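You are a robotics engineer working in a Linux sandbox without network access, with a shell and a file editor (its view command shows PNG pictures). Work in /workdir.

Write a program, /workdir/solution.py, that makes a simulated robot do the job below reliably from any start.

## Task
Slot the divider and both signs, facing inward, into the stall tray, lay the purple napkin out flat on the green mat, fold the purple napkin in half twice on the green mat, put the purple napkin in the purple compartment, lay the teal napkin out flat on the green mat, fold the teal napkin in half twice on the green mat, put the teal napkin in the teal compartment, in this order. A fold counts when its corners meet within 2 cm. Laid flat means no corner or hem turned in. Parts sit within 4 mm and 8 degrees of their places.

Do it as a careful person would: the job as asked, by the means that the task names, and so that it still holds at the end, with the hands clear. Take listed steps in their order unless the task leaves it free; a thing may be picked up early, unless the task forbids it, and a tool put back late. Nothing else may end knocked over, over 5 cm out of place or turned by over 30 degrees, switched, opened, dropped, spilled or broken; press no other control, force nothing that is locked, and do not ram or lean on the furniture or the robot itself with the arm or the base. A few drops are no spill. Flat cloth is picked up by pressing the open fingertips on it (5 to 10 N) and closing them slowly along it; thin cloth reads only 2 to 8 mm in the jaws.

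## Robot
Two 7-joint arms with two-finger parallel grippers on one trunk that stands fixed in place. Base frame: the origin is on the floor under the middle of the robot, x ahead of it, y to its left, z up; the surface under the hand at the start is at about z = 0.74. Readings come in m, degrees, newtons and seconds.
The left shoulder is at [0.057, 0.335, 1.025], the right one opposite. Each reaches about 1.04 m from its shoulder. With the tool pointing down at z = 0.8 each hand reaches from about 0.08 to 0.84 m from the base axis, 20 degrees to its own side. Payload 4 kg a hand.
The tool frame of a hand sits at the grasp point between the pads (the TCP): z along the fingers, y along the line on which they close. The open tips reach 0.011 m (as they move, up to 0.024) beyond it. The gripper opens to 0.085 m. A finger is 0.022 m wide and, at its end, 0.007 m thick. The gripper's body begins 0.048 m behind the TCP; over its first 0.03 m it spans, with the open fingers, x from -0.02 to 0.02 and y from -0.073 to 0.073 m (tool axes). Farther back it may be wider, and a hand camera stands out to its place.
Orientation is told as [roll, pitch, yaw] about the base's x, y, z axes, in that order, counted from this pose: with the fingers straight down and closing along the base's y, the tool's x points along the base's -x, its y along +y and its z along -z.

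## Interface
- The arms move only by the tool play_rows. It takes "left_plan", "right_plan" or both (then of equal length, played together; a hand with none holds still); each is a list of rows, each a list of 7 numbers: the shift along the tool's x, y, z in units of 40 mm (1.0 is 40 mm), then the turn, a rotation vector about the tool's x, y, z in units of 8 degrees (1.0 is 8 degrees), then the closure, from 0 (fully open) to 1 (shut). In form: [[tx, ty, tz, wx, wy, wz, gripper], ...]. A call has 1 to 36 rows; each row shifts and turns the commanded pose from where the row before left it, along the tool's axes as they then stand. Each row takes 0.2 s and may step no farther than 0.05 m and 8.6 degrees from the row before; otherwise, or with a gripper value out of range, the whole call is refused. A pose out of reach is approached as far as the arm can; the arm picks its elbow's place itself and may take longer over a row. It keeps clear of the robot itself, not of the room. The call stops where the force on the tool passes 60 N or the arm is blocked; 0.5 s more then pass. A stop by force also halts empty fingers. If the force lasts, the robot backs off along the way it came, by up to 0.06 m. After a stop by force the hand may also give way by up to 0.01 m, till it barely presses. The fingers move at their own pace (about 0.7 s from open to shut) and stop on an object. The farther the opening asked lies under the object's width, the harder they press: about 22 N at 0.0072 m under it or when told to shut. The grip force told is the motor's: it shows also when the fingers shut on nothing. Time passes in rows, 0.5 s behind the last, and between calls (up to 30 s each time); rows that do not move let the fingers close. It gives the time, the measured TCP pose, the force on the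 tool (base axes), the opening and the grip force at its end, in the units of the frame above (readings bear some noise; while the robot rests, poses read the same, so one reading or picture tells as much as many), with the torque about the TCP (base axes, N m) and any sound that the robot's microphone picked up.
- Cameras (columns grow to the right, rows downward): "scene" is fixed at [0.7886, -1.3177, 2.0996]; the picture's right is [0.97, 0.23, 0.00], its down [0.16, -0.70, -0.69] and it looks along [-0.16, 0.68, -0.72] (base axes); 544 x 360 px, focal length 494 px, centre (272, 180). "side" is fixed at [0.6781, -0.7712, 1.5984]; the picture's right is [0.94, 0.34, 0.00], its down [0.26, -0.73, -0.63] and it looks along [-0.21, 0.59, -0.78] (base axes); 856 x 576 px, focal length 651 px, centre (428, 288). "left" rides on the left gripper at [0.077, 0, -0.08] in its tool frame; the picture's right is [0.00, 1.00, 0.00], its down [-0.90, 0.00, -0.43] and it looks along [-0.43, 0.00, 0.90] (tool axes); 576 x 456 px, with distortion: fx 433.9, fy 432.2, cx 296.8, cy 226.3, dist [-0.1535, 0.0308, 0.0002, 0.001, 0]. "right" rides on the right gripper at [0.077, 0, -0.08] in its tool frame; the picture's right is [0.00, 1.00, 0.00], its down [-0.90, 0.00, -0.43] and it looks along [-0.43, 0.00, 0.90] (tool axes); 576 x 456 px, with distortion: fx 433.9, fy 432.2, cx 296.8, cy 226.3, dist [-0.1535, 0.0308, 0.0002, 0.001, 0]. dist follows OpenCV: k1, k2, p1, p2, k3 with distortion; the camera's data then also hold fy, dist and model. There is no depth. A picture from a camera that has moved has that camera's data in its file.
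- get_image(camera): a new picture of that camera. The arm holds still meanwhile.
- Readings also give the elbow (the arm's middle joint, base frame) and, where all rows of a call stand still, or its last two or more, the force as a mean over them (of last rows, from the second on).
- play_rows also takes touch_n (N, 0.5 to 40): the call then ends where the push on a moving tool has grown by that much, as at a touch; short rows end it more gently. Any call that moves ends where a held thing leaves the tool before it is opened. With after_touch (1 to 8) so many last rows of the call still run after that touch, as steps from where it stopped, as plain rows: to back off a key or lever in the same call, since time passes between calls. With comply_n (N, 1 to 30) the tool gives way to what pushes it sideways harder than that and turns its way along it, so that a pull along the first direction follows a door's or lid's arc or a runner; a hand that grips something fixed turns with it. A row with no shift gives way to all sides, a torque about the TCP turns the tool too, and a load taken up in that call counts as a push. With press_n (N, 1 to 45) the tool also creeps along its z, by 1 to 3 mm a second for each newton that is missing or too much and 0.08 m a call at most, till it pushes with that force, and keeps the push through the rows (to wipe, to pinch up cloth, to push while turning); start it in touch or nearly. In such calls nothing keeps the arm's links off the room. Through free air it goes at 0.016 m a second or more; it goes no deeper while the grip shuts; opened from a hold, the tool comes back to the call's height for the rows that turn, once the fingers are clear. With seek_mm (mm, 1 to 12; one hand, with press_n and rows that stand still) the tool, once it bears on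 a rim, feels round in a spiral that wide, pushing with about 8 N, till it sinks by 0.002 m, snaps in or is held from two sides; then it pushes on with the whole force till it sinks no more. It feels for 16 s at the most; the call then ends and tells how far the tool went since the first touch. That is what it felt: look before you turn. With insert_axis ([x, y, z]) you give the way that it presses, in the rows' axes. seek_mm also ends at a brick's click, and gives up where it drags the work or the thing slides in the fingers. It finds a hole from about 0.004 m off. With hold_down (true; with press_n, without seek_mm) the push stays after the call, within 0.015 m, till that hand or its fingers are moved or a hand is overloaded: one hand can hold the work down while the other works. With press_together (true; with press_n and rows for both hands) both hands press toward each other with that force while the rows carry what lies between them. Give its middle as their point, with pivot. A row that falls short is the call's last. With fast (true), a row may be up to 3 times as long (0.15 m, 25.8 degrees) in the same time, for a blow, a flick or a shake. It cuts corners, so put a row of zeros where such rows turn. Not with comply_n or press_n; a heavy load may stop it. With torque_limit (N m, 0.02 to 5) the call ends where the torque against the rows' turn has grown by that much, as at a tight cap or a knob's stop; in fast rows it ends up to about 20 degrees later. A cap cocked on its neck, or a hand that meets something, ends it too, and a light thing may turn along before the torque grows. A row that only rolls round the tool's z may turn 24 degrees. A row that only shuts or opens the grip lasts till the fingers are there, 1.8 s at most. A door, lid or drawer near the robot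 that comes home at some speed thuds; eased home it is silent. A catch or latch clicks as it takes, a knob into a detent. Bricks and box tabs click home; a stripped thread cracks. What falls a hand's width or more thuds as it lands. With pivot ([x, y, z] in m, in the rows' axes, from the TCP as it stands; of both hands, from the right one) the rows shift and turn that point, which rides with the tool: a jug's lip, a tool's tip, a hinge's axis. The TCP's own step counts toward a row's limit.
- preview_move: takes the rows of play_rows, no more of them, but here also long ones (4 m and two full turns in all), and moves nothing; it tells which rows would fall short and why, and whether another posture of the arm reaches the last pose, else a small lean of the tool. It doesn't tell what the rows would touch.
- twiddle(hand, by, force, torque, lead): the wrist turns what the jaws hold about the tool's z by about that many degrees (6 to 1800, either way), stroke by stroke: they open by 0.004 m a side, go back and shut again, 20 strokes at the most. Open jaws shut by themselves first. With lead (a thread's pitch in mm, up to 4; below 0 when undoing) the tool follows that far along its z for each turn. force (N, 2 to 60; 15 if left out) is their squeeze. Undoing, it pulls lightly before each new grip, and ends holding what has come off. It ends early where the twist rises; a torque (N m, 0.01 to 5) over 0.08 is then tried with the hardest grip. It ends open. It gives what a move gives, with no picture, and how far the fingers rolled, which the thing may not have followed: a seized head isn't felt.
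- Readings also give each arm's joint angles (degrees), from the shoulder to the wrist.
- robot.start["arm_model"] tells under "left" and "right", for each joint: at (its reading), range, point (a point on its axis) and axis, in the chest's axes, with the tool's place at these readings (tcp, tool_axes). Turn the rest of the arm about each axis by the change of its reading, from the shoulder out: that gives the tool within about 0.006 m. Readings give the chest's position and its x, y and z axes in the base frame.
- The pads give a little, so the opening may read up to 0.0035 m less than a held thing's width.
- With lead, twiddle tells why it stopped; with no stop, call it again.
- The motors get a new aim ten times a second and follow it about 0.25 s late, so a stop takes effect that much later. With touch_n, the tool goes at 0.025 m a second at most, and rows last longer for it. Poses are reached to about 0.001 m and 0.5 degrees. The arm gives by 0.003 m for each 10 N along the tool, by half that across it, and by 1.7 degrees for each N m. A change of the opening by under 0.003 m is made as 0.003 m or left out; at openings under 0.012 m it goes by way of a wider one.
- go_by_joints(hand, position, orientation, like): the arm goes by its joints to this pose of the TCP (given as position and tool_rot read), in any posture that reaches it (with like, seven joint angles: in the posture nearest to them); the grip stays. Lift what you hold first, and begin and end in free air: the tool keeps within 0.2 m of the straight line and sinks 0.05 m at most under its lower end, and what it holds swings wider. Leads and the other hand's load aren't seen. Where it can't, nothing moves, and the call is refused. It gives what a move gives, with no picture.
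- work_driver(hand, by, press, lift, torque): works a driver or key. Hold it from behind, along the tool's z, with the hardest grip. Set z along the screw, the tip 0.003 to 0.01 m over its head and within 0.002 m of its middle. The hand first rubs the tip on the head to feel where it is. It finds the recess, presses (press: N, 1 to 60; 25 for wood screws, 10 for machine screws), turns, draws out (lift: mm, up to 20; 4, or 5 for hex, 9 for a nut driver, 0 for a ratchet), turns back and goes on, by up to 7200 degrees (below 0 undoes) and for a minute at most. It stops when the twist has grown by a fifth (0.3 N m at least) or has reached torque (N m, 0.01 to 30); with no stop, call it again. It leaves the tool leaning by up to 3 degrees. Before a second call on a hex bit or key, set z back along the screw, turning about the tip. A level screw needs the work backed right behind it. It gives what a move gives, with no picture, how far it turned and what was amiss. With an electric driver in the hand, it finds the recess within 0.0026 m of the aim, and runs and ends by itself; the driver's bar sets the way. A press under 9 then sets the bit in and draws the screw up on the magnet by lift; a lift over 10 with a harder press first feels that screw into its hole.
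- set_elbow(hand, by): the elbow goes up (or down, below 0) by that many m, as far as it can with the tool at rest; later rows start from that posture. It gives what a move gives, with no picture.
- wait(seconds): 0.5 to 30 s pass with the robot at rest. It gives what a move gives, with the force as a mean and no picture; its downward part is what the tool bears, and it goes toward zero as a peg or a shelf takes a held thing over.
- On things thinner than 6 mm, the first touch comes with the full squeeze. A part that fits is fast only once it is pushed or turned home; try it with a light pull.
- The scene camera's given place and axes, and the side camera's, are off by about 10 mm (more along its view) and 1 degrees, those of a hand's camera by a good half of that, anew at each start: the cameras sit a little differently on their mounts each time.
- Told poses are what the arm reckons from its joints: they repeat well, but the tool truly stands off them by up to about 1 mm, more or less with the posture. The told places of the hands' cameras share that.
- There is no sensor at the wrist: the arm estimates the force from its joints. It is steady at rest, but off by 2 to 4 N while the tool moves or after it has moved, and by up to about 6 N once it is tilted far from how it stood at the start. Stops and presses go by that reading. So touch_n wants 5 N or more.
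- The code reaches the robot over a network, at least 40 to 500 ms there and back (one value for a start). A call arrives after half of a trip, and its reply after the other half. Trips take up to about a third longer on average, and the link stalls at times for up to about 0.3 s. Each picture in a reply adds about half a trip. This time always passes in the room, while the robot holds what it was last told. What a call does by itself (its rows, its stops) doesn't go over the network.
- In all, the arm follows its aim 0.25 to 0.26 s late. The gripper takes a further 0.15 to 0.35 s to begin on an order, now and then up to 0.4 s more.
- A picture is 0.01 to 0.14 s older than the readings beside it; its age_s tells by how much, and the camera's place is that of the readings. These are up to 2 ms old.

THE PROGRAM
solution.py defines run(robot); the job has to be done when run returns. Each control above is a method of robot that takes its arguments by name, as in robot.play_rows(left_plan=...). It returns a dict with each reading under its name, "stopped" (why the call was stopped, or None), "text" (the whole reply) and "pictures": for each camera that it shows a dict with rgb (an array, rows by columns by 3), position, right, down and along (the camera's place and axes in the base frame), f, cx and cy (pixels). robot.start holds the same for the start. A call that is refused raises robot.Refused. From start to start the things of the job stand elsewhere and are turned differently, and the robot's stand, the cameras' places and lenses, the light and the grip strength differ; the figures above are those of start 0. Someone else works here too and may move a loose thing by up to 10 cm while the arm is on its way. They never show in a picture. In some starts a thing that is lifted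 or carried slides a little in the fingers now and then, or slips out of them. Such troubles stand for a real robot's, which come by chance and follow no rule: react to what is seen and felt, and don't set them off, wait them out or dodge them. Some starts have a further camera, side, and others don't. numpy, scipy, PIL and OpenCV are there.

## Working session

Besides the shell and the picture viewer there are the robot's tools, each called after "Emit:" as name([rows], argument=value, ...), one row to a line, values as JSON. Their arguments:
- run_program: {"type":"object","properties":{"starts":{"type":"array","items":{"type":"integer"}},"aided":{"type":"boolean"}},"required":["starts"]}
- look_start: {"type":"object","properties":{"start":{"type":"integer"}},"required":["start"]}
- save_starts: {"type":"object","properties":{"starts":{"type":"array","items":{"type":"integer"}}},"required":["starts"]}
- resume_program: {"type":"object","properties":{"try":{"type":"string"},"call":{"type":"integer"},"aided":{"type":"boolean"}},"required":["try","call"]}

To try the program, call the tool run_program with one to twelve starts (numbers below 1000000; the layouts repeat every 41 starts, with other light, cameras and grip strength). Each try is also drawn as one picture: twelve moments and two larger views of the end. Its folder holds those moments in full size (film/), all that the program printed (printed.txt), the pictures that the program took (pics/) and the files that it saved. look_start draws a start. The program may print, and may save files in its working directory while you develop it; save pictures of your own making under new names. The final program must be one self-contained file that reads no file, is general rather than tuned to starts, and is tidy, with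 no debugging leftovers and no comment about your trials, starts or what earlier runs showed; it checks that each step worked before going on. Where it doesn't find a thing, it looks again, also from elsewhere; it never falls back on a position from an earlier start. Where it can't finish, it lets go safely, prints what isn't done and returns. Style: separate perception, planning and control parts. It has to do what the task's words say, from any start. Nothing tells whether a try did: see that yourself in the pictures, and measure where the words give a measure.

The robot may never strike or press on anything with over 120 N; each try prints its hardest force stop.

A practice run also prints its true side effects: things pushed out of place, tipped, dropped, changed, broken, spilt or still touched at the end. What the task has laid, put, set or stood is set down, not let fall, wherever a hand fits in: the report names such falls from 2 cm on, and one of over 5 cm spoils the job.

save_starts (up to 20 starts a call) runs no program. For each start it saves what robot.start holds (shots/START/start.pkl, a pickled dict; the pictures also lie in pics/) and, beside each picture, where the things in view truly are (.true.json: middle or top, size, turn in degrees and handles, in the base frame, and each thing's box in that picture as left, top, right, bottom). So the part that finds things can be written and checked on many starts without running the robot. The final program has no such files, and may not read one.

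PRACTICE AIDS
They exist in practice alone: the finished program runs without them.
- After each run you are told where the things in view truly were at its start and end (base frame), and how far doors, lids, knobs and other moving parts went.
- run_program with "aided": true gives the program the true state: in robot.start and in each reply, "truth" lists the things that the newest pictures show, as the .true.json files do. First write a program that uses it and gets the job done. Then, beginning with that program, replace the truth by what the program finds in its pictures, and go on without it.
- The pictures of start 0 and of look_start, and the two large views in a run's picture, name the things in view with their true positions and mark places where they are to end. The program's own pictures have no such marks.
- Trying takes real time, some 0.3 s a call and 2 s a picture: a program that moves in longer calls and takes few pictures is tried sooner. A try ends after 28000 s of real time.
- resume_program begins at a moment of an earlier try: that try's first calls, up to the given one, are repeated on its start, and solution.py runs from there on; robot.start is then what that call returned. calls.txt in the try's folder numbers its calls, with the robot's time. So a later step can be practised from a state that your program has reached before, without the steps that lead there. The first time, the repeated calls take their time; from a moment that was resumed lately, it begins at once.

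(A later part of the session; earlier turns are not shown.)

Emit:
run_program(starts=[0,2,7,12,16,5,6,3,8,4,9,15], aided=true)

```text
start 0: the program ran to its end; ended at 105 s after 51 calls; force stops 0; side effects: none; picture: runs/012_start0/film.png
truly, at the start (base frame, m): plywood divider middle [0.717, -0.116, 0.767], turned -87.0 degrees; stall sign middle [0.671, -0.07, 0.776], turned -87.0 degrees; stall sign middle [0.675, -0.166, 0.776], turned -87.0 degrees; purple napkin middle [0.42, 0.29, 0.74], its own corners [[0.28, 0.43, 0.74], [0.28, 0.15, 0.74], [0.56, 0.15, 0.74], [0.56, 0.43, 0.74]], 100% lying open; green mat top [0.45, -0.035, 0.74], turned -90.0 degrees; purple compartment top [0.38, -0.37, 0.745], turned -90.0 degrees; teal napkin middle [0.72, 0.29, 0.74], its own corners [[0.58, 0.43, 0.74], [0.58, 0.15, 0.74], [0.86, 0.15, 0.74], [0.86, 0.43, 0.74]], 100% lying open; teal compartment top [0.571, -0.37, 0.745], turned -90.0 degrees; stall tray middle [0.485, -0.37, 0.757], turned -90.0 degrees
truly, at the end (base frame, m): plywood divider middle [0.717, -0.116, 0.767], turned -87.0 degrees; stall sign middle [0.671, -0.07, 0.776], turned -87.0 degrees; stall sign middle [0.675, -0.166, 0.776], turned -87.0 degrees; purple napkin middle [0.44, -0.024, 0.75], its own corners [[0.415, 0.109, 0.74], [0.343, -0.119, 0.74], [0.385, -0.046, 0.745], [0.391, 0.058, 0.74]], 34% lying open; green mat top [0.45, -0.035, 0.74], turned -90.0 degrees; purple compartment top [0.38, -0.37, 0.745], turned -90.0 degrees; teal napkin middle [0.72, 0.29, 0.74], its own corners [[0.58, 0.43, 0.74], [0.58, 0.15, 0.74], [0.86, 0.15, 0.74], [0.86, 0.43, 0.74]], 100% lying open; teal compartment top [0.571, -0.37, 0.745], turned -90.0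 degrees; sign block middle [0.695, -0.117, 0.75], turned -87.0 degrees; stall tray middle [0.485, -0.37, 0.757], turned -90.0 degrees

start 2: the program crashed; ended at 119 s after 49 calls; force stops 0; side effects: none; picture: runs/012_start2/film.png
truly, at the start (base frame, m): plywood divider middle [0.657, -0.111, 0.767], turned -81.0 degrees; stall sign middle [0.606, -0.07, 0.776], turned -81.0 degrees; stall sign middle [0.62, -0.165, 0.776], turned -81.0 degrees; purple napkin middle [0.37, 0.29, 0.74], its own corners [[0.23, 0.43, 0.74], [0.23, 0.15, 0.74], [0.51, 0.15, 0.74], [0.51, 0.43, 0.74]], 100% lying open; green mat top [0.4, -0.035, 0.74], turned -90.0 degrees; purple compartment top [0.331, -0.37, 0.745], turned -90.0 degrees; teal napkin middle [0.67, 0.29, 0.74], its own corners [[0.53, 0.43, 0.74], [0.53, 0.15, 0.74], [0.81, 0.15, 0.74], [0.81, 0.43, 0.74]], 100% lying open; teal compartment top [0.522, -0.37, 0.745], turned -90.0 degrees; stall tray middle [0.435, -0.37, 0.757], turned -90.0 degrees; sign block middle [0.635, -0.115, 0.75], turned -81.0 degrees
truly, at the end (base frame, m): plywood divider middle [0.657, -0.111, 0.767], turned -81.0 degrees; stall sign middle [0.606, -0.07, 0.776], turned -81.0 degrees; stall sign middle [0.62, -0.165, 0.776], turned -81.0 degrees; purple napkin middle [0.405, -0.003, 0.748], its own corners [[0.336, -0.046, 0.741], [0.335, -0.022, 0.742], [0.354, -0.073, 0.742], [0.325, -0.048, 0.74]], 21% lying open; green mat top [0.4, -0.035, 0.74], turned -90.0 degrees; purple compartment top [0.331, -0.37, 0.745], turned -90.0 degrees; teal napkin middle [0.67, 0.29, 0.74], its own corners [[0.53, 0.43, 0.74], [0.53, 0.15, 0.74], [0.81, 0.15, 0.74], [0.81, 0.43, 0.74]], 100% lying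 open; teal compartment top [0.522, -0.37, 0.745], turned -90.0 degrees; stall tray middle [0.435, -0.37, 0.757], turned -90.0 degrees; sign block middle [0.635, -0.115, 0.75], turned -81.0 degrees
Traceback (most recent call last):
  File "solution.py", line 255, in run
    park(c,m); inspect(c,n,'e7')
               ~~~~~~~^^^^^^^^^^
  File "solution.py", line 229, in inspect
    turn(c,'right',np.array([k[0]-0.0,k[1],0.93]),180); rel(c,['right'],[0,0,0],g=0)
    ~~~~^^^^^^^^^^^^^^^^^^^^^^^^^^^^^^^^^^^^^^^^^^^^^^
  File "solution.py", line 135, in turn
    c.play({h:[(p0+(np.array(p)-p0)*t,down(y0+(yaw-y0)*t),c.grip[h]) for t in np.arange(1,n+1)/n]})
    ~~~~~~^^^^^^^^^^^^^^^^^^^^^^^^^^^^^^^^^^^^^^^^^^^^^^^^^^^^^^^^^^^^^^^^^^^^^^^^^^^^^^^^^^^^^^^^^
  File "solution.py", line 52, in play
    s.last=s.r.play_rows(**{h+'_plan':s.rows(h,p[i:i+36]) for h,p in paths.items()},**kw)
           ~~~~~~~~~~~~~^^^^^^^^^^^^^^^^^^^^^^^^^^^^^^^^^^^^^^^^^^^^^^^^^^^^^^^^^^^^^^^^^
Refused: row 1 steps farther than a row can; nothing moved

start 7: the program crashed; ended at 136 s after 49 calls; force stops 0; side effects: none; picture: runs/012_start7/film.png
truly, at the start (base frame, m): plywood divider middle [0.657, -0.096, 0.767], turned -82.0 degrees; stall sign middle [0.607, -0.054, 0.776], turned -82.0 degrees; stall sign middle [0.62, -0.149, 0.776], turned -82.0 degrees; purple napkin middle [0.37, 0.29, 0.74], its own corners [[0.23, 0.43, 0.74], [0.23, 0.15, 0.74], [0.51, 0.15, 0.74], [0.51, 0.43, 0.74]], 100% lying open; green mat top [0.4, -0.035, 0.74], turned -90.0 degrees; purple compartment top [0.33, -0.37, 0.745], turned -90.0 degrees; teal napkin middle [0.67, 0.29, 0.74], its own corners [[0.53, 0.43, 0.74], [0.53, 0.15, 0.74], [0.81, 0.15, 0.74], [0.81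, 0.43, 0.74]], 100% lying open; teal compartment top [0.521, -0.37, 0.745], turned -90.0 degrees; sign block middle [0.635, -0.099, 0.75], turned -82.0 degrees; stall tray middle [0.435, -0.37, 0.757], turned -90.0 degrees
truly, at the end (base frame, m): plywood divider middle [0.657, -0.096, 0.767], turned -82.0 degrees; stall sign middle [0.607, -0.054, 0.776], turned -82.0 degrees; stall sign middle [0.62, -0.149, 0.776], turned -82.0 degrees; purple napkin middle [0.374, -0.019, 0.748], its own corners [[0.282, -0.06, 0.741], [0.332, -0.099, 0.744], [0.357, -0.084, 0.74], [0.307, -0.052, 0.74]], 22% lying open; green mat top [0.4, -0.035, 0.74], turned -90.0 degrees; purple compartment top [0.33, -0.37, 0.745], turned -90.0 degrees; teal napkin middle [0.67, 0.29, 0.74], its own corners [[0.53, 0.43, 0.74], [0.53, 0.15, 0.74], [0.81, 0.15, 0.74], [0.81, 0.43, 0.74]], 100% lying open; teal compartment top [0.521, -0.37, 0.745], turned -90.0 degrees; stall tray middle [0.435, -0.37, 0.757], turned -90.0 degrees; sign block middle [0.635, -0.099, 0.75], turned -82.0 degrees
Traceback (most recent call last):
  File "solution.py", line 255, in run
    park(c,m); inspect(c,n,'e7')
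               ~~~~~~~^^^^^^^^^^
  File "solution.py", line 229, in inspect
    turn(c,'right',np.array([k[0]-0.0,k[1],0.93]),180); rel(c,['right'],[0,0,0],g=0)
    ~~~~^^^^^^^^^^^^^^^^^^^^^^^^^^^^^^^^^^^^^^^^^^^^^^
  File "solution.py", line 135, in turn
    c.play({h:[(p0+(np.array(p)-p0)*t,down(y0+(yaw-y0)*t),c.grip[h]) for t in np.arange(1,n+1)/n]})
    ~~~~~~^^^^^^^^^^^^^^^^^^^^^^^^^^^^^^^^^^^^^^^^^^^^^^^^^^^^^^^^^^^^^^^^^^^^^^^^^^^^^^^^^^^^^^^^^
  File "solution.py", line 52, in play
    s.last=s.r.play_rows(**{h+'_plan':s.rows(h,p[i:i+36]) for h,p in paths.items()},**kw)
           ~~~~~~~~~~~~~^^^^^^^^^^^^^^^^^^^^^^^^^^^^^^^^^^^^^^^^^^^^^^^^^^^^^^^^^^^^^^^^^
Refused: row 1 steps farther than a row can; nothing moved

start 12: the program crashed; ended at 139 s after 49 calls; force stops 0; side effects: none; picture: runs/012_start12/film.png
truly, at the start (base frame, m): plywood divider middle [0.657, -0.117, 0.767], turned -96.0 degrees; stall sign middle [0.618, -0.065, 0.776], turned -96.0 degrees; stall sign middle [0.608, -0.16, 0.776], turned -96.0 degrees; purple napkin middle [0.37, 0.29, 0.74], its own corners [[0.23, 0.43, 0.74], [0.23, 0.15, 0.74], [0.51, 0.15, 0.74], [0.51, 0.43, 0.74]], 100% lying open; green mat top [0.4, -0.035, 0.74], turned -90.0 degrees; purple compartment top [0.33, -0.37, 0.745], turned -90.0 degrees; teal napkin middle [0.67, 0.29, 0.74], its own corners [[0.53, 0.43, 0.74], [0.53, 0.15, 0.74], [0.81, 0.15, 0.74], [0.81, 0.43, 0.74]], 100% lying open; teal compartment top [0.521, -0.37, 0.745], turned -90.0 degrees; stall tray middle [0.435, -0.37, 0.757], turned -90.0 degrees; sign block middle [0.635, -0.115, 0.75], turned -96.0 degrees
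truly, at the end (base frame, m): plywood divider middle [0.657, -0.117, 0.767], turned -96.0 degrees; stall sign middle [0.618, -0.065, 0.776], turned -96.0 degrees; stall sign middle [0.608, -0.16, 0.776], turned -96.0 degrees; purple napkin middle [0.385, -0.021, 0.744], its own corners [[0.272, -0.082, 0.74], [0.277, -0.071, 0.741], [0.487, -0.088, 0.741], [0.493, -0.093, 0.74]], 36% lying open; green mat top [0.4, -0.035, 0.74], turned -90.0 degrees; purple compartment top [0.33, -0.37, 0.745], turned -90.0 degrees; teal napkin middle [0.67, 0.29, 0.74], its own corners [[0.53, 0.43, 0.74], [0.53, 0.15, 0.74], [0.81, 0.15, 0.74], [0.81, 0.43, 0.74]], 100% lying open; teal compartment top [0.521, -0.37, 0.745], turned -90.0 degrees; stall tray middle [0.435, -0.37, 0.757], turned -90.0 degrees; sign block middle [0.635, -0.115, 0.75], turned -96.0 degrees
Traceback (most recent call last):
  File "solution.py", line 255, in run
    park(c,m); inspect(c,n,'e7')
               ~~~~~~~^^^^^^^^^^
  File "solution.py", line 229, in inspect
    turn(c,'right',np.array([k[0]-0.0,k[1],0.93]),180); rel(c,['right'],[0,0,0],g=0)
    ~~~~^^^^^^^^^^^^^^^^^^^^^^^^^^^^^^^^^^^^^^^^^^^^^^
  File "solution.py", line 135, in turn
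    c.play({h:[(p0+(np.array(p)-p0)*t,down(y0+(yaw-y0)*t),c.grip[h]) for t in np.arange(1,n+1)/n]})
    ~~~~~~^^^^^^^^^^^^^^^^^^^^^^^^^^^^^^^^^^^^^^^^^^^^^^^^^^^^^^^^^^^^^^^^^^^^^^^^^^^^^^^^^^^^^^^^^
  File "solution.py", line 52, in play
    s.last=s.r.play_rows(**{h+'_plan':s.rows(h,p[i:i+36]) for h,p in paths.items()},**kw)
           ~~~~~~~~~~~~~^^^^^^^^^^^^^^^^^^^^^^^^^^^^^^^^^^^^^^^^^^^^^^^^^^^^^^^^^^^^^^^^^
Refused: row 1 steps farther than a row can; nothing moved

start 16: the program crashed; ended at 129 s after 49 calls; force stops 0; side effects: none; picture: runs/012_start16/film.png
truly, at the start (base frame, m): plywood divider middle [0.712, -0.095, 0.767], turned -90.0 degrees; stall sign middle [0.668, -0.047, 0.776], turned -90.0 degrees; stall sign middle [0.668, -0.143, 0.776], turned -90.0 degrees; purple napkin middle [0.42, 0.29, 0.74], its own corners [[0.28, 0.43, 0.74], [0.28, 0.15, 0.74], [0.56, 0.15, 0.74], [0.56, 0.43, 0.74]], 100% lying open; green mat top [0.45, -0.035, 0.74], turned -90.0 degrees; purple compartment top [0.38, -0.37, 0.745], turned -90.0 degrees; teal napkin middle [0.72, 0.29, 0.74], its own corners [[0.58, 0.43, 0.74], [0.58, 0.15, 0.74], [0.86, 0.15, 0.74], [0.86, 0.43, 0.74]], 100% lying open; teal compartment top [0.571, -0.37, 0.745], turned -90.0 degrees; sign block middle [0.69, -0.095, 0.75], turned -90.0 degrees; stall tray middle [0.485, -0.37, 0.757], turned -90.0 degrees
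truly, at the end (base frame, m): plywood divider middle [0.712, -0.095, 0.767], turned -90.0 degrees; stall sign middle [0.668, -0.047, 0.776], turned -90.0 degrees; stall sign middle [0.668, -0.143, 0.776], turned -90.0 degrees; purple napkin middle [0.458, -0.027, 0.747], its own corners [[0.396, -0.1, 0.74], [0.396, -0.092, 0.741], [0.433, -0.086, 0.74], [0.419, -0.062, 0.74]], 21% lying open; green mat top [0.45, -0.035, 0.74], turned -90.0 degrees; purple compartment top [0.38, -0.37, 0.745], turned -90.0 degrees; teal napkin middle [0.72, 0.29, 0.74], its own corners [[0.58, 0.43, 0.74], [0.58, 0.15, 0.74], [0.86, 0.15, 0.74], [0.86, 0.43, 0.74]], 100% lying open; teal compartment top [0.571, -0.37, 0.745], turned -90.0 degrees; stall tray middle [0.485, -0.37, 0.757], turned -90.0 degrees; sign block middle [0.69, -0.095, 0.75], turned -90.0 degrees
Traceback (most recent call last):
  File "solution.py", line 255, in run
    park(c,m); inspect(c,n,'e7')
               ~~~~~~~^^^^^^^^^^
  File "solution.py", line 229, in inspect
    turn(c,'right',np.array([k[0]-0.0,k[1],0.93]),180); rel(c,['right'],[0,0,0],g=0)
    ~~~~^^^^^^^^^^^^^^^^^^^^^^^^^^^^^^^^^^^^^^^^^^^^^^
  File "solution.py", line 135, in turn
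    c.play({h:[(p0+(np.array(p)-p0)*t,down(y0+(yaw-y0)*t),c.grip[h]) for t in np.arange(1,n+1)/n]})
    ~~~~~~^^^^^^^^^^^^^^^^^^^^^^^^^^^^^^^^^^^^^^^^^^^^^^^^^^^^^^^^^^^^^^^^^^^^^^^^^^^^^^^^^^^^^^^^^
  File "solution.py", line 52, in play
    s.last=s.r.play_rows(**{h+'_plan':s.rows(h,p[i:i+36]) for h,p in paths.items()},**kw)
           ~~~~~~~~~~~~~^^^^^^^^^^^^^^^^^^^^^^^^^^^^^^^^^^^^^^^^^^^^^^^^^^^^^^^^^^^^^^^^^
Refused: row 1 steps farther than a row can; nothing moved

start 5: the program crashed; ended at 114 s after 49 calls; force stops 0; side effects: none; picture: runs/012_start5/film.png
truly, at the start (base frame, m): plywood divider middle [0.711, -0.045, 0.767], turned -85.0 degrees; stall sign middle [0.663, -0.002, 0.776], turned -85.0 degrees; stall sign middle [0.671, -0.097, 0.776], turned -85.0 degrees; purple napkin middle [0.42, 0.34, 0.74], its own corners [[0.28, 0.48, 0.74], [0.28, 0.2, 0.74], [0.56, 0.2, 0.74], [0.56, 0.48, 0.74]], 100% lying open; green mat top [0.45, 0.015, 0.74], turned -90.0 degrees; purple compartment top [0.38, -0.32, 0.745], turned -90.0 degrees; teal napkin middle [0.72, 0.34, 0.74], its own corners [[0.58, 0.48, 0.74], [0.58, 0.2, 0.74], [0.86, 0.2, 0.74], [0.86, 0.48, 0.74]], 100% lying open; teal compartment top [0.571, -0.32, 0.745], turned -90.0 degrees; sign block middle [0.689, -0.047, 0.75], turned -85.0 degrees; stall tray middle [0.485, -0.32, 0.757], turned -90.0 degrees
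truly, at the end (base frame, m): plywood divider middle [0.711, -0.045, 0.767], turned -85.0 degrees; stall sign middle [0.663, -0.002, 0.776], turned -85.0 degrees; stall sign middle [0.671, -0.097, 0.776], turned -85.0 degrees; purple napkin middle [0.412, 0.237, 0.751], its own corners [[0.347, 0.177, 0.74], [0.346, 0.187, 0.741], [0.392, 0.18, 0.74], [0.372, 0.177, 0.74]], 18% lying open; green mat top [0.45, 0.015, 0.74], turned -90.0 degrees; purple compartment top [0.38, -0.32, 0.745], turned -90.0 degrees; teal napkin middle [0.72, 0.34, 0.74], its own corners [[0.58, 0.48, 0.74], [0.58, 0.2, 0.74], [0.86, 0.2, 0.74], [0.86, 0.48, 0.74]], 100% lying open; teal compartment top [0.571, -0.32, 0.745], turned -90.0 degrees; sign block middle [0.689, -0.047, 0.75], turned -85.0 degrees; stall tray middle [0.485, -0.32, 0.757], turned -90.0 degrees
Traceback (most recent call last):
  File "solution.py", line 255, in run
    park(c,m); inspect(c,n,'e7')
               ~~~~~~~^^^^^^^^^^
  File "solution.py", line 229, in inspect
    turn(c,'right',np.array([k[0]-0.0,k[1],0.93]),180); rel(c,['right'],[0,0,0],g=0)
    ~~~~^^^^^^^^^^^^^^^^^^^^^^^^^^^^^^^^^^^^^^^^^^^^^^
  File "solution.py", line 135, in turn
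    c.play({h:[(p0+(np.array(p)-p0)*t,down(y0+(yaw-y0)*t),c.grip[h]) for t in np.arange(1,n+1)/n]})
    ~~~~~~^^^^^^^^^^^^^^^^^^^^^^^^^^^^^^^^^^^^^^^^^^^^^^^^^^^^^^^^^^^^^^^^^^^^^^^^^^^^^^^^^^^^^^^^^
  File "solution.py", line 52, in play
    s.last=s.r.play_rows(**{h+'_plan':s.rows(h,p[i:i+36]) for h,p in paths.items()},**kw)
           ~~~~~~~~~~~~~^^^^^^^^^^^^^^^^^^^^^^^^^^^^^^^^^^^^^^^^^^^^^^^^^^^^^^^^^^^^^^^^^
Refused: row 1 steps farther than a row can; nothing moved

start 6: the program ran to its end; ended at 129 s after 51 calls; force stops 0; side effects: none; picture: runs/012_start6/film.png
truly, at the start (base frame, m): plywood divider middle [0.662, -0.104, 0.767], turned -91.0 degrees; stall sign middle [0.619, -0.055, 0.776], turned -91.0 degrees; stall sign middle [0.617, -0.151, 0.776], turned -91.0 degrees; purple napkin middle [0.37, 0.29, 0.74], its own corners [[0.23, 0.43, 0.74], [0.23, 0.15, 0.74], [0.51, 0.15, 0.74], [0.51, 0.43, 0.74]], 100% lying open; green mat top [0.4, -0.035, 0.74], turned -90.0 degrees; purple compartment top [0.331, -0.37, 0.745], turned -90.0 degrees; teal napkin middle [0.67, 0.29, 0.74], its own corners [[0.53, 0.43, 0.74], [0.53, 0.15, 0.74], [0.81, 0.15, 0.74], [0.81, 0.43, 0.74]], 100% lying open; teal compartment top [0.522, -0.37, 0.745], turned -90.0 degrees; stall tray middle [0.435, -0.37, 0.757], turned -90.0 degrees; sign block middle [0.64, -0.103, 0.75], turned -91.0 degrees
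truly, at the end (base frame, m): plywood divider middle [0.662, -0.104, 0.767], turned -91.0 degrees; stall sign middle [0.619, -0.055, 0.776], turned -91.0 degrees; stall sign middle [0.617, -0.151, 0.776], turned -91.0 degrees; purple napkin middle [0.384, -0.026, 0.751], its own corners [[0.326, 0.044, 0.748], [0.33, -0.005, 0.74], [0.322, 0.01, 0.74], [0.33, 0.043, 0.746]], 19% lying open; green mat top [0.4, -0.035, 0.74], turned -90.0 degrees; purple compartment top [0.331, -0.37, 0.745], turned -90.0 degrees; teal napkin middle [0.67, 0.29, 0.74], its own corners [[0.53, 0.43, 0.74], [0.53, 0.15, 0.74], [0.81, 0.15, 0.74], [0.81, 0.43, 0.74]], 100% lying open; teal compartment top [0.522, -0.37, 0.745], turned -90.0 degrees; sign block middle [0.64, -0.103, 0.75], turned -91.0 degrees; stall tray middle [0.435, -0.37, 0.757], turned -90.0 degrees

start 3: the program crashed; ended at 119 s after 49 calls; force stops 0; side effects: none; picture: runs/012_start3/film.png
truly, at the start (base frame, m): plywood divider middle [0.665, -0.106, 0.767], turned -82.0 degrees; stall sign middle [0.614, -0.065, 0.776], turned -82.0 degrees; stall sign middle [0.628, -0.16, 0.776], turned -82.0 degrees; purple napkin middle [0.37, 0.29, 0.74], its own corners [[0.23, 0.43, 0.74], [0.23, 0.15, 0.74], [0.51, 0.15, 0.74], [0.51, 0.43, 0.74]], 100% lying open; green mat top [0.4, -0.035, 0.74], turned -90.0 degrees; purple compartment top [0.331, -0.37, 0.745], turned -90.0 degrees; teal napkin middle [0.67, 0.29, 0.74], its own corners [[0.53, 0.43, 0.74], [0.53, 0.15, 0.74], [0.81, 0.15, 0.74], [0.81, 0.43, 0.74]], 100% lying open; teal compartment top [0.522, -0.37, 0.745], turned -90.0 degrees; stall tray middle [0.435, -0.37, 0.757], turned -90.0 degrees; sign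 block middle [0.643, -0.109, 0.75], turned -82.0 degrees
truly, at the end (base frame, m): plywood divider middle [0.665, -0.106, 0.767], turned -82.0 degrees; stall sign middle [0.614, -0.065, 0.776], turned -82.0 degrees; stall sign middle [0.628, -0.16, 0.776], turned -82.0 degrees; purple napkin middle [0.394, -0.071, 0.748], its own corners [[0.328, -0.007, 0.74], [0.342, -0.02, 0.74], [0.34, -0.014, 0.74], [0.344, -0.001, 0.74]], 20% lying open; green mat top [0.4, -0.035, 0.74], turned -90.0 degrees; purple compartment top [0.331, -0.37, 0.745], turned -90.0 degrees; teal napkin middle [0.67, 0.29, 0.74], its own corners [[0.53, 0.43, 0.74], [0.53, 0.15, 0.74], [0.81, 0.15, 0.74], [0.81, 0.43, 0.74]], 100% lying open; teal compartment top [0.522, -0.37, 0.745], turned -90.0 degrees; stall tray middle [0.435, -0.37, 0.757], turned -90.0 degrees; sign block middle [0.643, -0.109, 0.75], turned -82.0 degrees
Traceback (most recent call last):
  File "solution.py", line 255, in run
    park(c,m); inspect(c,n,'e7')
               ~~~~~~~^^^^^^^^^^
  File "solution.py", line 229, in inspect
    turn(c,'right',np.array([k[0]-0.0,k[1],0.93]),180); rel(c,['right'],[0,0,0],g=0)
    ~~~~^^^^^^^^^^^^^^^^^^^^^^^^^^^^^^^^^^^^^^^^^^^^^^
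  File "solution.py", line 135, in turn
    c.play({h:[(p0+(np.array(p)-p0)*t,down(y0+(yaw-y0)*t),c.grip[h]) for t in np.arange(1,n+1)/n]})
    ~~~~~~^^^^^^^^^^^^^^^^^^^^^^^^^^^^^^^^^^^^^^^^^^^^^^^^^^^^^^^^^^^^^^^^^^^^^^^^^^^^^^^^^^^^^^^^^
  File "solution.py", line 52, in play
    s.last=s.r.play_rows(**{h+'_plan':s.rows(h,p[i:i+36]) for h,p in paths.items()},**kw)
           ~~~~~~~~~~~~~^^^^^^^^^^^^^^^^^^^^^^^^^^^^^^^^^^^^^^^^^^^^^^^^^^^^^^^^^^^^^^^^^
Refused: row 1 steps farther than a row can; nothing moved

start 8: the program crashed; ended at 105 s after 49 calls; force stops 0; side effects: none; picture: runs/012_start8/film.png
truly, at the start (base frame, m): plywood divider middle [0.715, -0.056, 0.767], turned -96.0 degrees; stall sign middle [0.676, -0.003, 0.776], turned -96.0 degrees; stall sign middle [0.666, -0.099, 0.776], turned -96.0 degrees; purple napkin middle [0.42, 0.34, 0.74], its own corners [[0.28, 0.48, 0.74], [0.28, 0.2, 0.74], [0.56, 0.2, 0.74], [0.56, 0.48, 0.74]], 100% lying open; green mat top [0.45, 0.015, 0.74], turned -90.0 degrees; purple compartment top [0.381, -0.32, 0.745], turned -90.0 degrees; teal napkin middle [0.72, 0.34, 0.74], its own corners [[0.58, 0.48, 0.74], [0.58, 0.2, 0.74], [0.86, 0.2, 0.74], [0.86, 0.48, 0.74]], 100% lying open; teal compartment top [0.572, -0.32, 0.745], turned -90.0 degrees; stall tray middle [0.485, -0.32, 0.757], turned -90.0 degrees; sign block middle [0.693, -0.054, 0.75], turned -96.0 degrees
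truly, at the end (base frame, m): plywood divider middle [0.715, -0.056, 0.767], turned -96.0 degrees; stall sign middle [0.676, -0.003, 0.776], turned -96.0 degrees; stall sign middle [0.666, -0.099, 0.776], turned -96.0 degrees; purple napkin middle [0.461, 0.022, 0.748], its own corners [[0.38, 0.126, 0.748], [0.369, 0.083, 0.74], [0.583, 0.051, 0.74], [0.574, 0.067, 0.752]], 37% lying open; green mat top [0.45, 0.015, 0.74], turned -90.0 degrees; purple compartment top [0.381, -0.32, 0.745], turned -90.0 degrees; teal napkin middle [0.72, 0.34, 0.74], its own corners [[0.58, 0.48, 0.74], [0.58, 0.2, 0.74], [0.86, 0.2, 0.74], [0.86, 0.48, 0.74]], 100% lying open; teal compartment top [0.572, -0.32, 0.745], turned -90.0 degrees; stall tray middle [0.485, -0.32, 0.757], turned -90.0 degrees; sign block middle [0.693, -0.054, 0.75], turned -96.0 degrees
Traceback (most recent call last):
  File "solution.py", line 255, in run
    park(c,m); inspect(c,n,'e7')
               ~~~~~~~^^^^^^^^^^
  File "solution.py", line 229, in inspect
    turn(c,'right',np.array([k[0]-0.0,k[1],0.93]),180); rel(c,['right'],[0,0,0],g=0)
    ~~~~^^^^^^^^^^^^^^^^^^^^^^^^^^^^^^^^^^^^^^^^^^^^^^
  File "solution.py", line 135, in turn
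    c.play({h:[(p0+(np.array(p)-p0)*t,down(y0+(yaw-y0)*t),c.grip[h]) for t in np.arange(1,n+1)/n]})
    ~~~~~~^^^^^^^^^^^^^^^^^^^^^^^^^^^^^^^^^^^^^^^^^^^^^^^^^^^^^^^^^^^^^^^^^^^^^^^^^^^^^^^^^^^^^^^^^
  File "solution.py", line 52, in play
    s.last=s.r.play_rows(**{h+'_plan':s.rows(h,p[i:i+36]) for h,p in paths.items()},**kw)
           ~~~~~~~~~~~~~^^^^^^^^^^^^^^^^^^^^^^^^^^^^^^^^^^^^^^^^^^^^^^^^^^^^^^^^^^^^^^^^^
Refused: row 1 steps farther than a row can; nothing moved

start 4: the program crashed; ended at 124 s after 49 calls; force stops 0; side effects: none; picture: runs/012_start4/film.png
truly, at the start (base frame, m): plywood divider middle [0.662, 0.003, 0.767], turned -88.0 degrees; stall sign middle [0.617, 0.05, 0.776], turned -88.0 degrees; stall sign middle [0.619, -0.046, 0.776], turned -88.0 degrees; purple napkin middle [0.37, 0.39, 0.74], its own corners [[0.23, 0.53, 0.74], [0.23, 0.25, 0.74], [0.51, 0.25, 0.74], [0.51, 0.53, 0.74]], 100% lying open; green mat top [0.4, 0.065, 0.74], turned -90.0 degrees; purple compartment top [0.33, -0.27, 0.745], turned -90.0 degrees; teal napkin middle [0.67, 0.39, 0.74], its own corners [[0.53, 0.53, 0.74], [0.53, 0.25, 0.74], [0.81, 0.25, 0.74], [0.81, 0.53, 0.74]], 100% lying open; teal compartment top [0.521, -0.27, 0.745], turned -90.0 degrees; sign block middle [0.64, 0.003, 0.75], turned -88.0 degrees; stall tray middle [0.435, -0.27, 0.757], turned -90.0 degrees
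truly, at the end (base frame, m): plywood divider middle [0.662, 0.003, 0.767], turned -88.0 degrees; stall sign middle [0.617, 0.05, 0.776], turned -88.0 degrees; stall sign middle [0.619, -0.046, 0.776], turned -88.0 degrees; purple napkin middle [0.375, 0.053, 0.75], its own corners [[0.311, 0.113, 0.74], [0.324, 0.046, 0.74], [0.306, 0.076, 0.74], [0.315, 0.114, 0.74]], 17% lying open; green mat top [0.4, 0.065, 0.74], turned -90.0 degrees; purple compartment top [0.33, -0.27, 0.745], turned -90.0 degrees; teal napkin middle [0.67, 0.39, 0.74], its own corners [[0.53, 0.53, 0.74], [0.53, 0.25, 0.74], [0.81, 0.25, 0.74], [0.81, 0.53, 0.74]], 100% lying open; teal compartment top [0.521, -0.27, 0.745], turned -90.0 degrees; stall tray middle [0.435, -0.27, 0.757], turned -90.0 degrees; sign block middle [0.64, 0.003, 0.75], turned -88.0 degrees
Traceback (most recent call last):
  File "solution.py", line 255, in run
    park(c,m); inspect(c,n,'e7')
               ~~~~~~~^^^^^^^^^^
  File "solution.py", line 229, in inspect
    turn(c,'right',np.array([k[0]-0.0,k[1],0.93]),180); rel(c,['right'],[0,0,0],g=0)
    ~~~~^^^^^^^^^^^^^^^^^^^^^^^^^^^^^^^^^^^^^^^^^^^^^^
  File "solution.py", line 135, in turn
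    c.play({h:[(p0+(np.array(p)-p0)*t,down(y0+(yaw-y0)*t),c.grip[h]) for t in np.arange(1,n+1)/n]})
    ~~~~~~^^^^^^^^^^^^^^^^^^^^^^^^^^^^^^^^^^^^^^^^^^^^^^^^^^^^^^^^^^^^^^^^^^^^^^^^^^^^^^^^^^^^^^^^^
  File "solution.py", line 52, in play
    s.last=s.r.play_rows(**{h+'_plan':s.rows(h,p[i:i+36]) for h,p in paths.items()},**kw)
           ~~~~~~~~~~~~~^^^^^^^^^^^^^^^^^^^^^^^^^^^^^^^^^^^^^^^^^^^^^^^^^^^^^^^^^^^^^^^^^
Refused: row 1 steps farther than a row can; nothing moved

start 9: the program crashed; ended at 121 s after 49 calls; force stops 0; side effects: none; picture: runs/012_start9/film.png
truly, at the start (base frame, m): plywood divider middle [0.713, -0.058, 0.767], turned -89.0 degrees; stall sign middle [0.669, -0.01, 0.776], turned -89.0 degrees; stall sign middle [0.67, -0.106, 0.776], turned -89.0 degrees; purple napkin middle [0.42, 0.34, 0.74], its own corners [[0.28, 0.48, 0.74], [0.28, 0.2, 0.74], [0.56, 0.2, 0.74], [0.56, 0.48, 0.74]], 100% lying open; green mat top [0.45, 0.015, 0.74], turned -90.0 degrees; purple compartment top [0.38, -0.32, 0.745], turned -90.0 degrees; teal napkin middle [0.72, 0.34, 0.74], its own corners [[0.58, 0.48, 0.74], [0.58, 0.2, 0.74], [0.86, 0.2, 0.74], [0.86, 0.48, 0.74]], 100% lying open; teal compartment top [0.571, -0.32, 0.745], turned -90.0 degrees; stall tray middle [0.485, -0.32, 0.757], turned -90.0 degrees; sign block middle [0.691, -0.058, 0.75], turned -89.0 degrees
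truly, at the end (base frame, m): plywood divider middle [0.713, -0.058, 0.767], turned -89.0 degrees; stall sign middle [0.669, -0.01, 0.776], turned -89.0 degrees; stall sign middle [0.67, -0.106, 0.776], turned -89.0 degrees; purple napkin middle [0.429, -0.01, 0.747], its own corners [[0.365, 0.048, 0.745], [0.366, -0.005, 0.74], [0.356, 0.041, 0.742], [0.37, 0.053, 0.743]], 19% lying open; green mat top [0.45, 0.015, 0.74], turned -90.0 degrees; purple compartment top [0.38, -0.32, 0.745], turned -90.0 degrees; teal napkin middle [0.72, 0.34, 0.74], its own corners [[0.58, 0.48, 0.74], [0.58, 0.2, 0.74], [0.86, 0.2, 0.74], [0.86, 0.48, 0.74]], 100% lying open; teal compartment top [0.571, -0.32, 0.745], turned -90.0 degrees; stall tray middle [0.485, -0.32, 0.757], turned -90.0 degrees; sign block middle [0.691, -0.058, 0.75], turned -89.0 degrees
Traceback (most recent call last):
  File "solution.py", line 255, in run
    park(c,m); inspect(c,n,'e7')
               ~~~~~~~^^^^^^^^^^
  File "solution.py", line 229, in inspect
    turn(c,'right',np.array([k[0]-0.0,k[1],0.93]),180); rel(c,['right'],[0,0,0],g=0)
    ~~~~^^^^^^^^^^^^^^^^^^^^^^^^^^^^^^^^^^^^^^^^^^^^^^
  File "solution.py", line 135, in turn
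    c.play({h:[(p0+(np.array(p)-p0)*t,down(y0+(yaw-y0)*t),c.grip[h]) for t in np.arange(1,n+1)/n]})
    ~~~~~~^^^^^^^^^^^^^^^^^^^^^^^^^^^^^^^^^^^^^^^^^^^^^^^^^^^^^^^^^^^^^^^^^^^^^^^^^^^^^^^^^^^^^^^^^
  File "solution.py", line 52, in play
    s.last=s.r.play_rows(**{h+'_plan':s.rows(h,p[i:i+36]) for h,p in paths.items()},**kw)
           ~~~~~~~~~~~~~^^^^^^^^^^^^^^^^^^^^^^^^^^^^^^^^^^^^^^^^^^^^^^^^^^^^^^^^^^^^^^^^^
Refused: row 1 steps farther than a row can; nothing moved

start 15: the program crashed; ended at 116 s after 49 calls; force stops 0; side effects: none; picture: runs/012_start15/film.png
truly, at the start (base frame, m): plywood divider middle [0.663, -0.05, 0.767], turned -104.0 degrees; stall sign middle [0.631, 0.007, 0.776], turned -104.0 degrees; stall sign middle [0.609, -0.087, 0.776], turned -104.0 degrees; purple napkin middle [0.37, 0.34, 0.74], its own corners [[0.23, 0.48, 0.74], [0.23, 0.2, 0.74], [0.51, 0.2, 0.74], [0.51, 0.48, 0.74]], 100% lying open; green mat top [0.4, 0.015, 0.74], turned -90.0 degrees; purple compartment top [0.331, -0.32, 0.745], turned -90.0 degrees; teal napkin middle [0.67, 0.34, 0.74], its own corners [[0.53, 0.48, 0.74], [0.53, 0.2, 0.74], [0.81, 0.2, 0.74], [0.81, 0.48, 0.74]], 100% lying open; teal compartment top [0.522, -0.32, 0.745], turned -90.0 degrees; sign block middle [0.641, -0.045, 0.75], turned -104.0 degrees; stall tray middle [0.435, -0.32, 0.757], turned -90.0 degrees
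truly, at the end (base frame, m): plywood divider middle [0.663, -0.05, 0.767], turned -104.0 degrees; stall sign middle [0.631, 0.007, 0.776], turned -104.0 degrees; stall sign middle [0.609, -0.087, 0.776], turned -104.0 degrees; purple napkin middle [0.387, 0.01, 0.742], its own corners [[0.336, 0.151, 0.74], [0.314, -0.124, 0.74], [0.331, -0.123, 0.74], [0.345, 0.149, 0.74]], 44% lying open; green mat top [0.4, 0.015, 0.74], turned -90.0 degrees; purple compartment top [0.331, -0.32, 0.745], turned -90.0 degrees; teal napkin middle [0.67, 0.34, 0.74], its own corners [[0.53, 0.48, 0.74], [0.53, 0.2, 0.74], [0.81, 0.2, 0.74], [0.81, 0.48, 0.74]], 100% lying open; teal compartment top [0.522, -0.32, 0.745], turned -90.0 degrees; stall tray middle [0.435, -0.32, 0.757], turned -90.0 degrees; sign block middle [0.641, -0.045, 0.75], turned -104.0 degrees
Traceback (most recent call last):
  File "solution.py", line 255, in run
    park(c,m); inspect(c,n,'e7')
               ~~~~~~~^^^^^^^^^^
  File "solution.py", line 229, in inspect
    turn(c,'right',np.array([k[0]-0.0,k[1],0.93]),180); rel(c,['right'],[0,0,0],g=0)
    ~~~~^^^^^^^^^^^^^^^^^^^^^^^^^^^^^^^^^^^^^^^^^^^^^^
  File "solution.py", line 135, in turn
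    c.play({h:[(p0+(np.array(p)-p0)*t,down(y0+(yaw-y0)*t),c.grip[h]) for t in np.arange(1,n+1)/n]})
    ~~~~~~^^^^^^^^^^^^^^^^^^^^^^^^^^^^^^^^^^^^^^^^^^^^^^^^^^^^^^^^^^^^^^^^^^^^^^^^^^^^^^^^^^^^^^^^^
  File "solution.py", line 52, in play
    s.last=s.r.play_rows(**{h+'_plan':s.rows(h,p[i:i+36]) for h,p in paths.items()},**kw)
           ~~~~~~~~~~~~~^^^^^^^^^^^^^^^^^^^^^^^^^^^^^^^^^^^^^^^^^^^^^^^^^^^^^^^^^^^^^^^^^
Refused: row 1 steps farther than a row can; nothing moved
```

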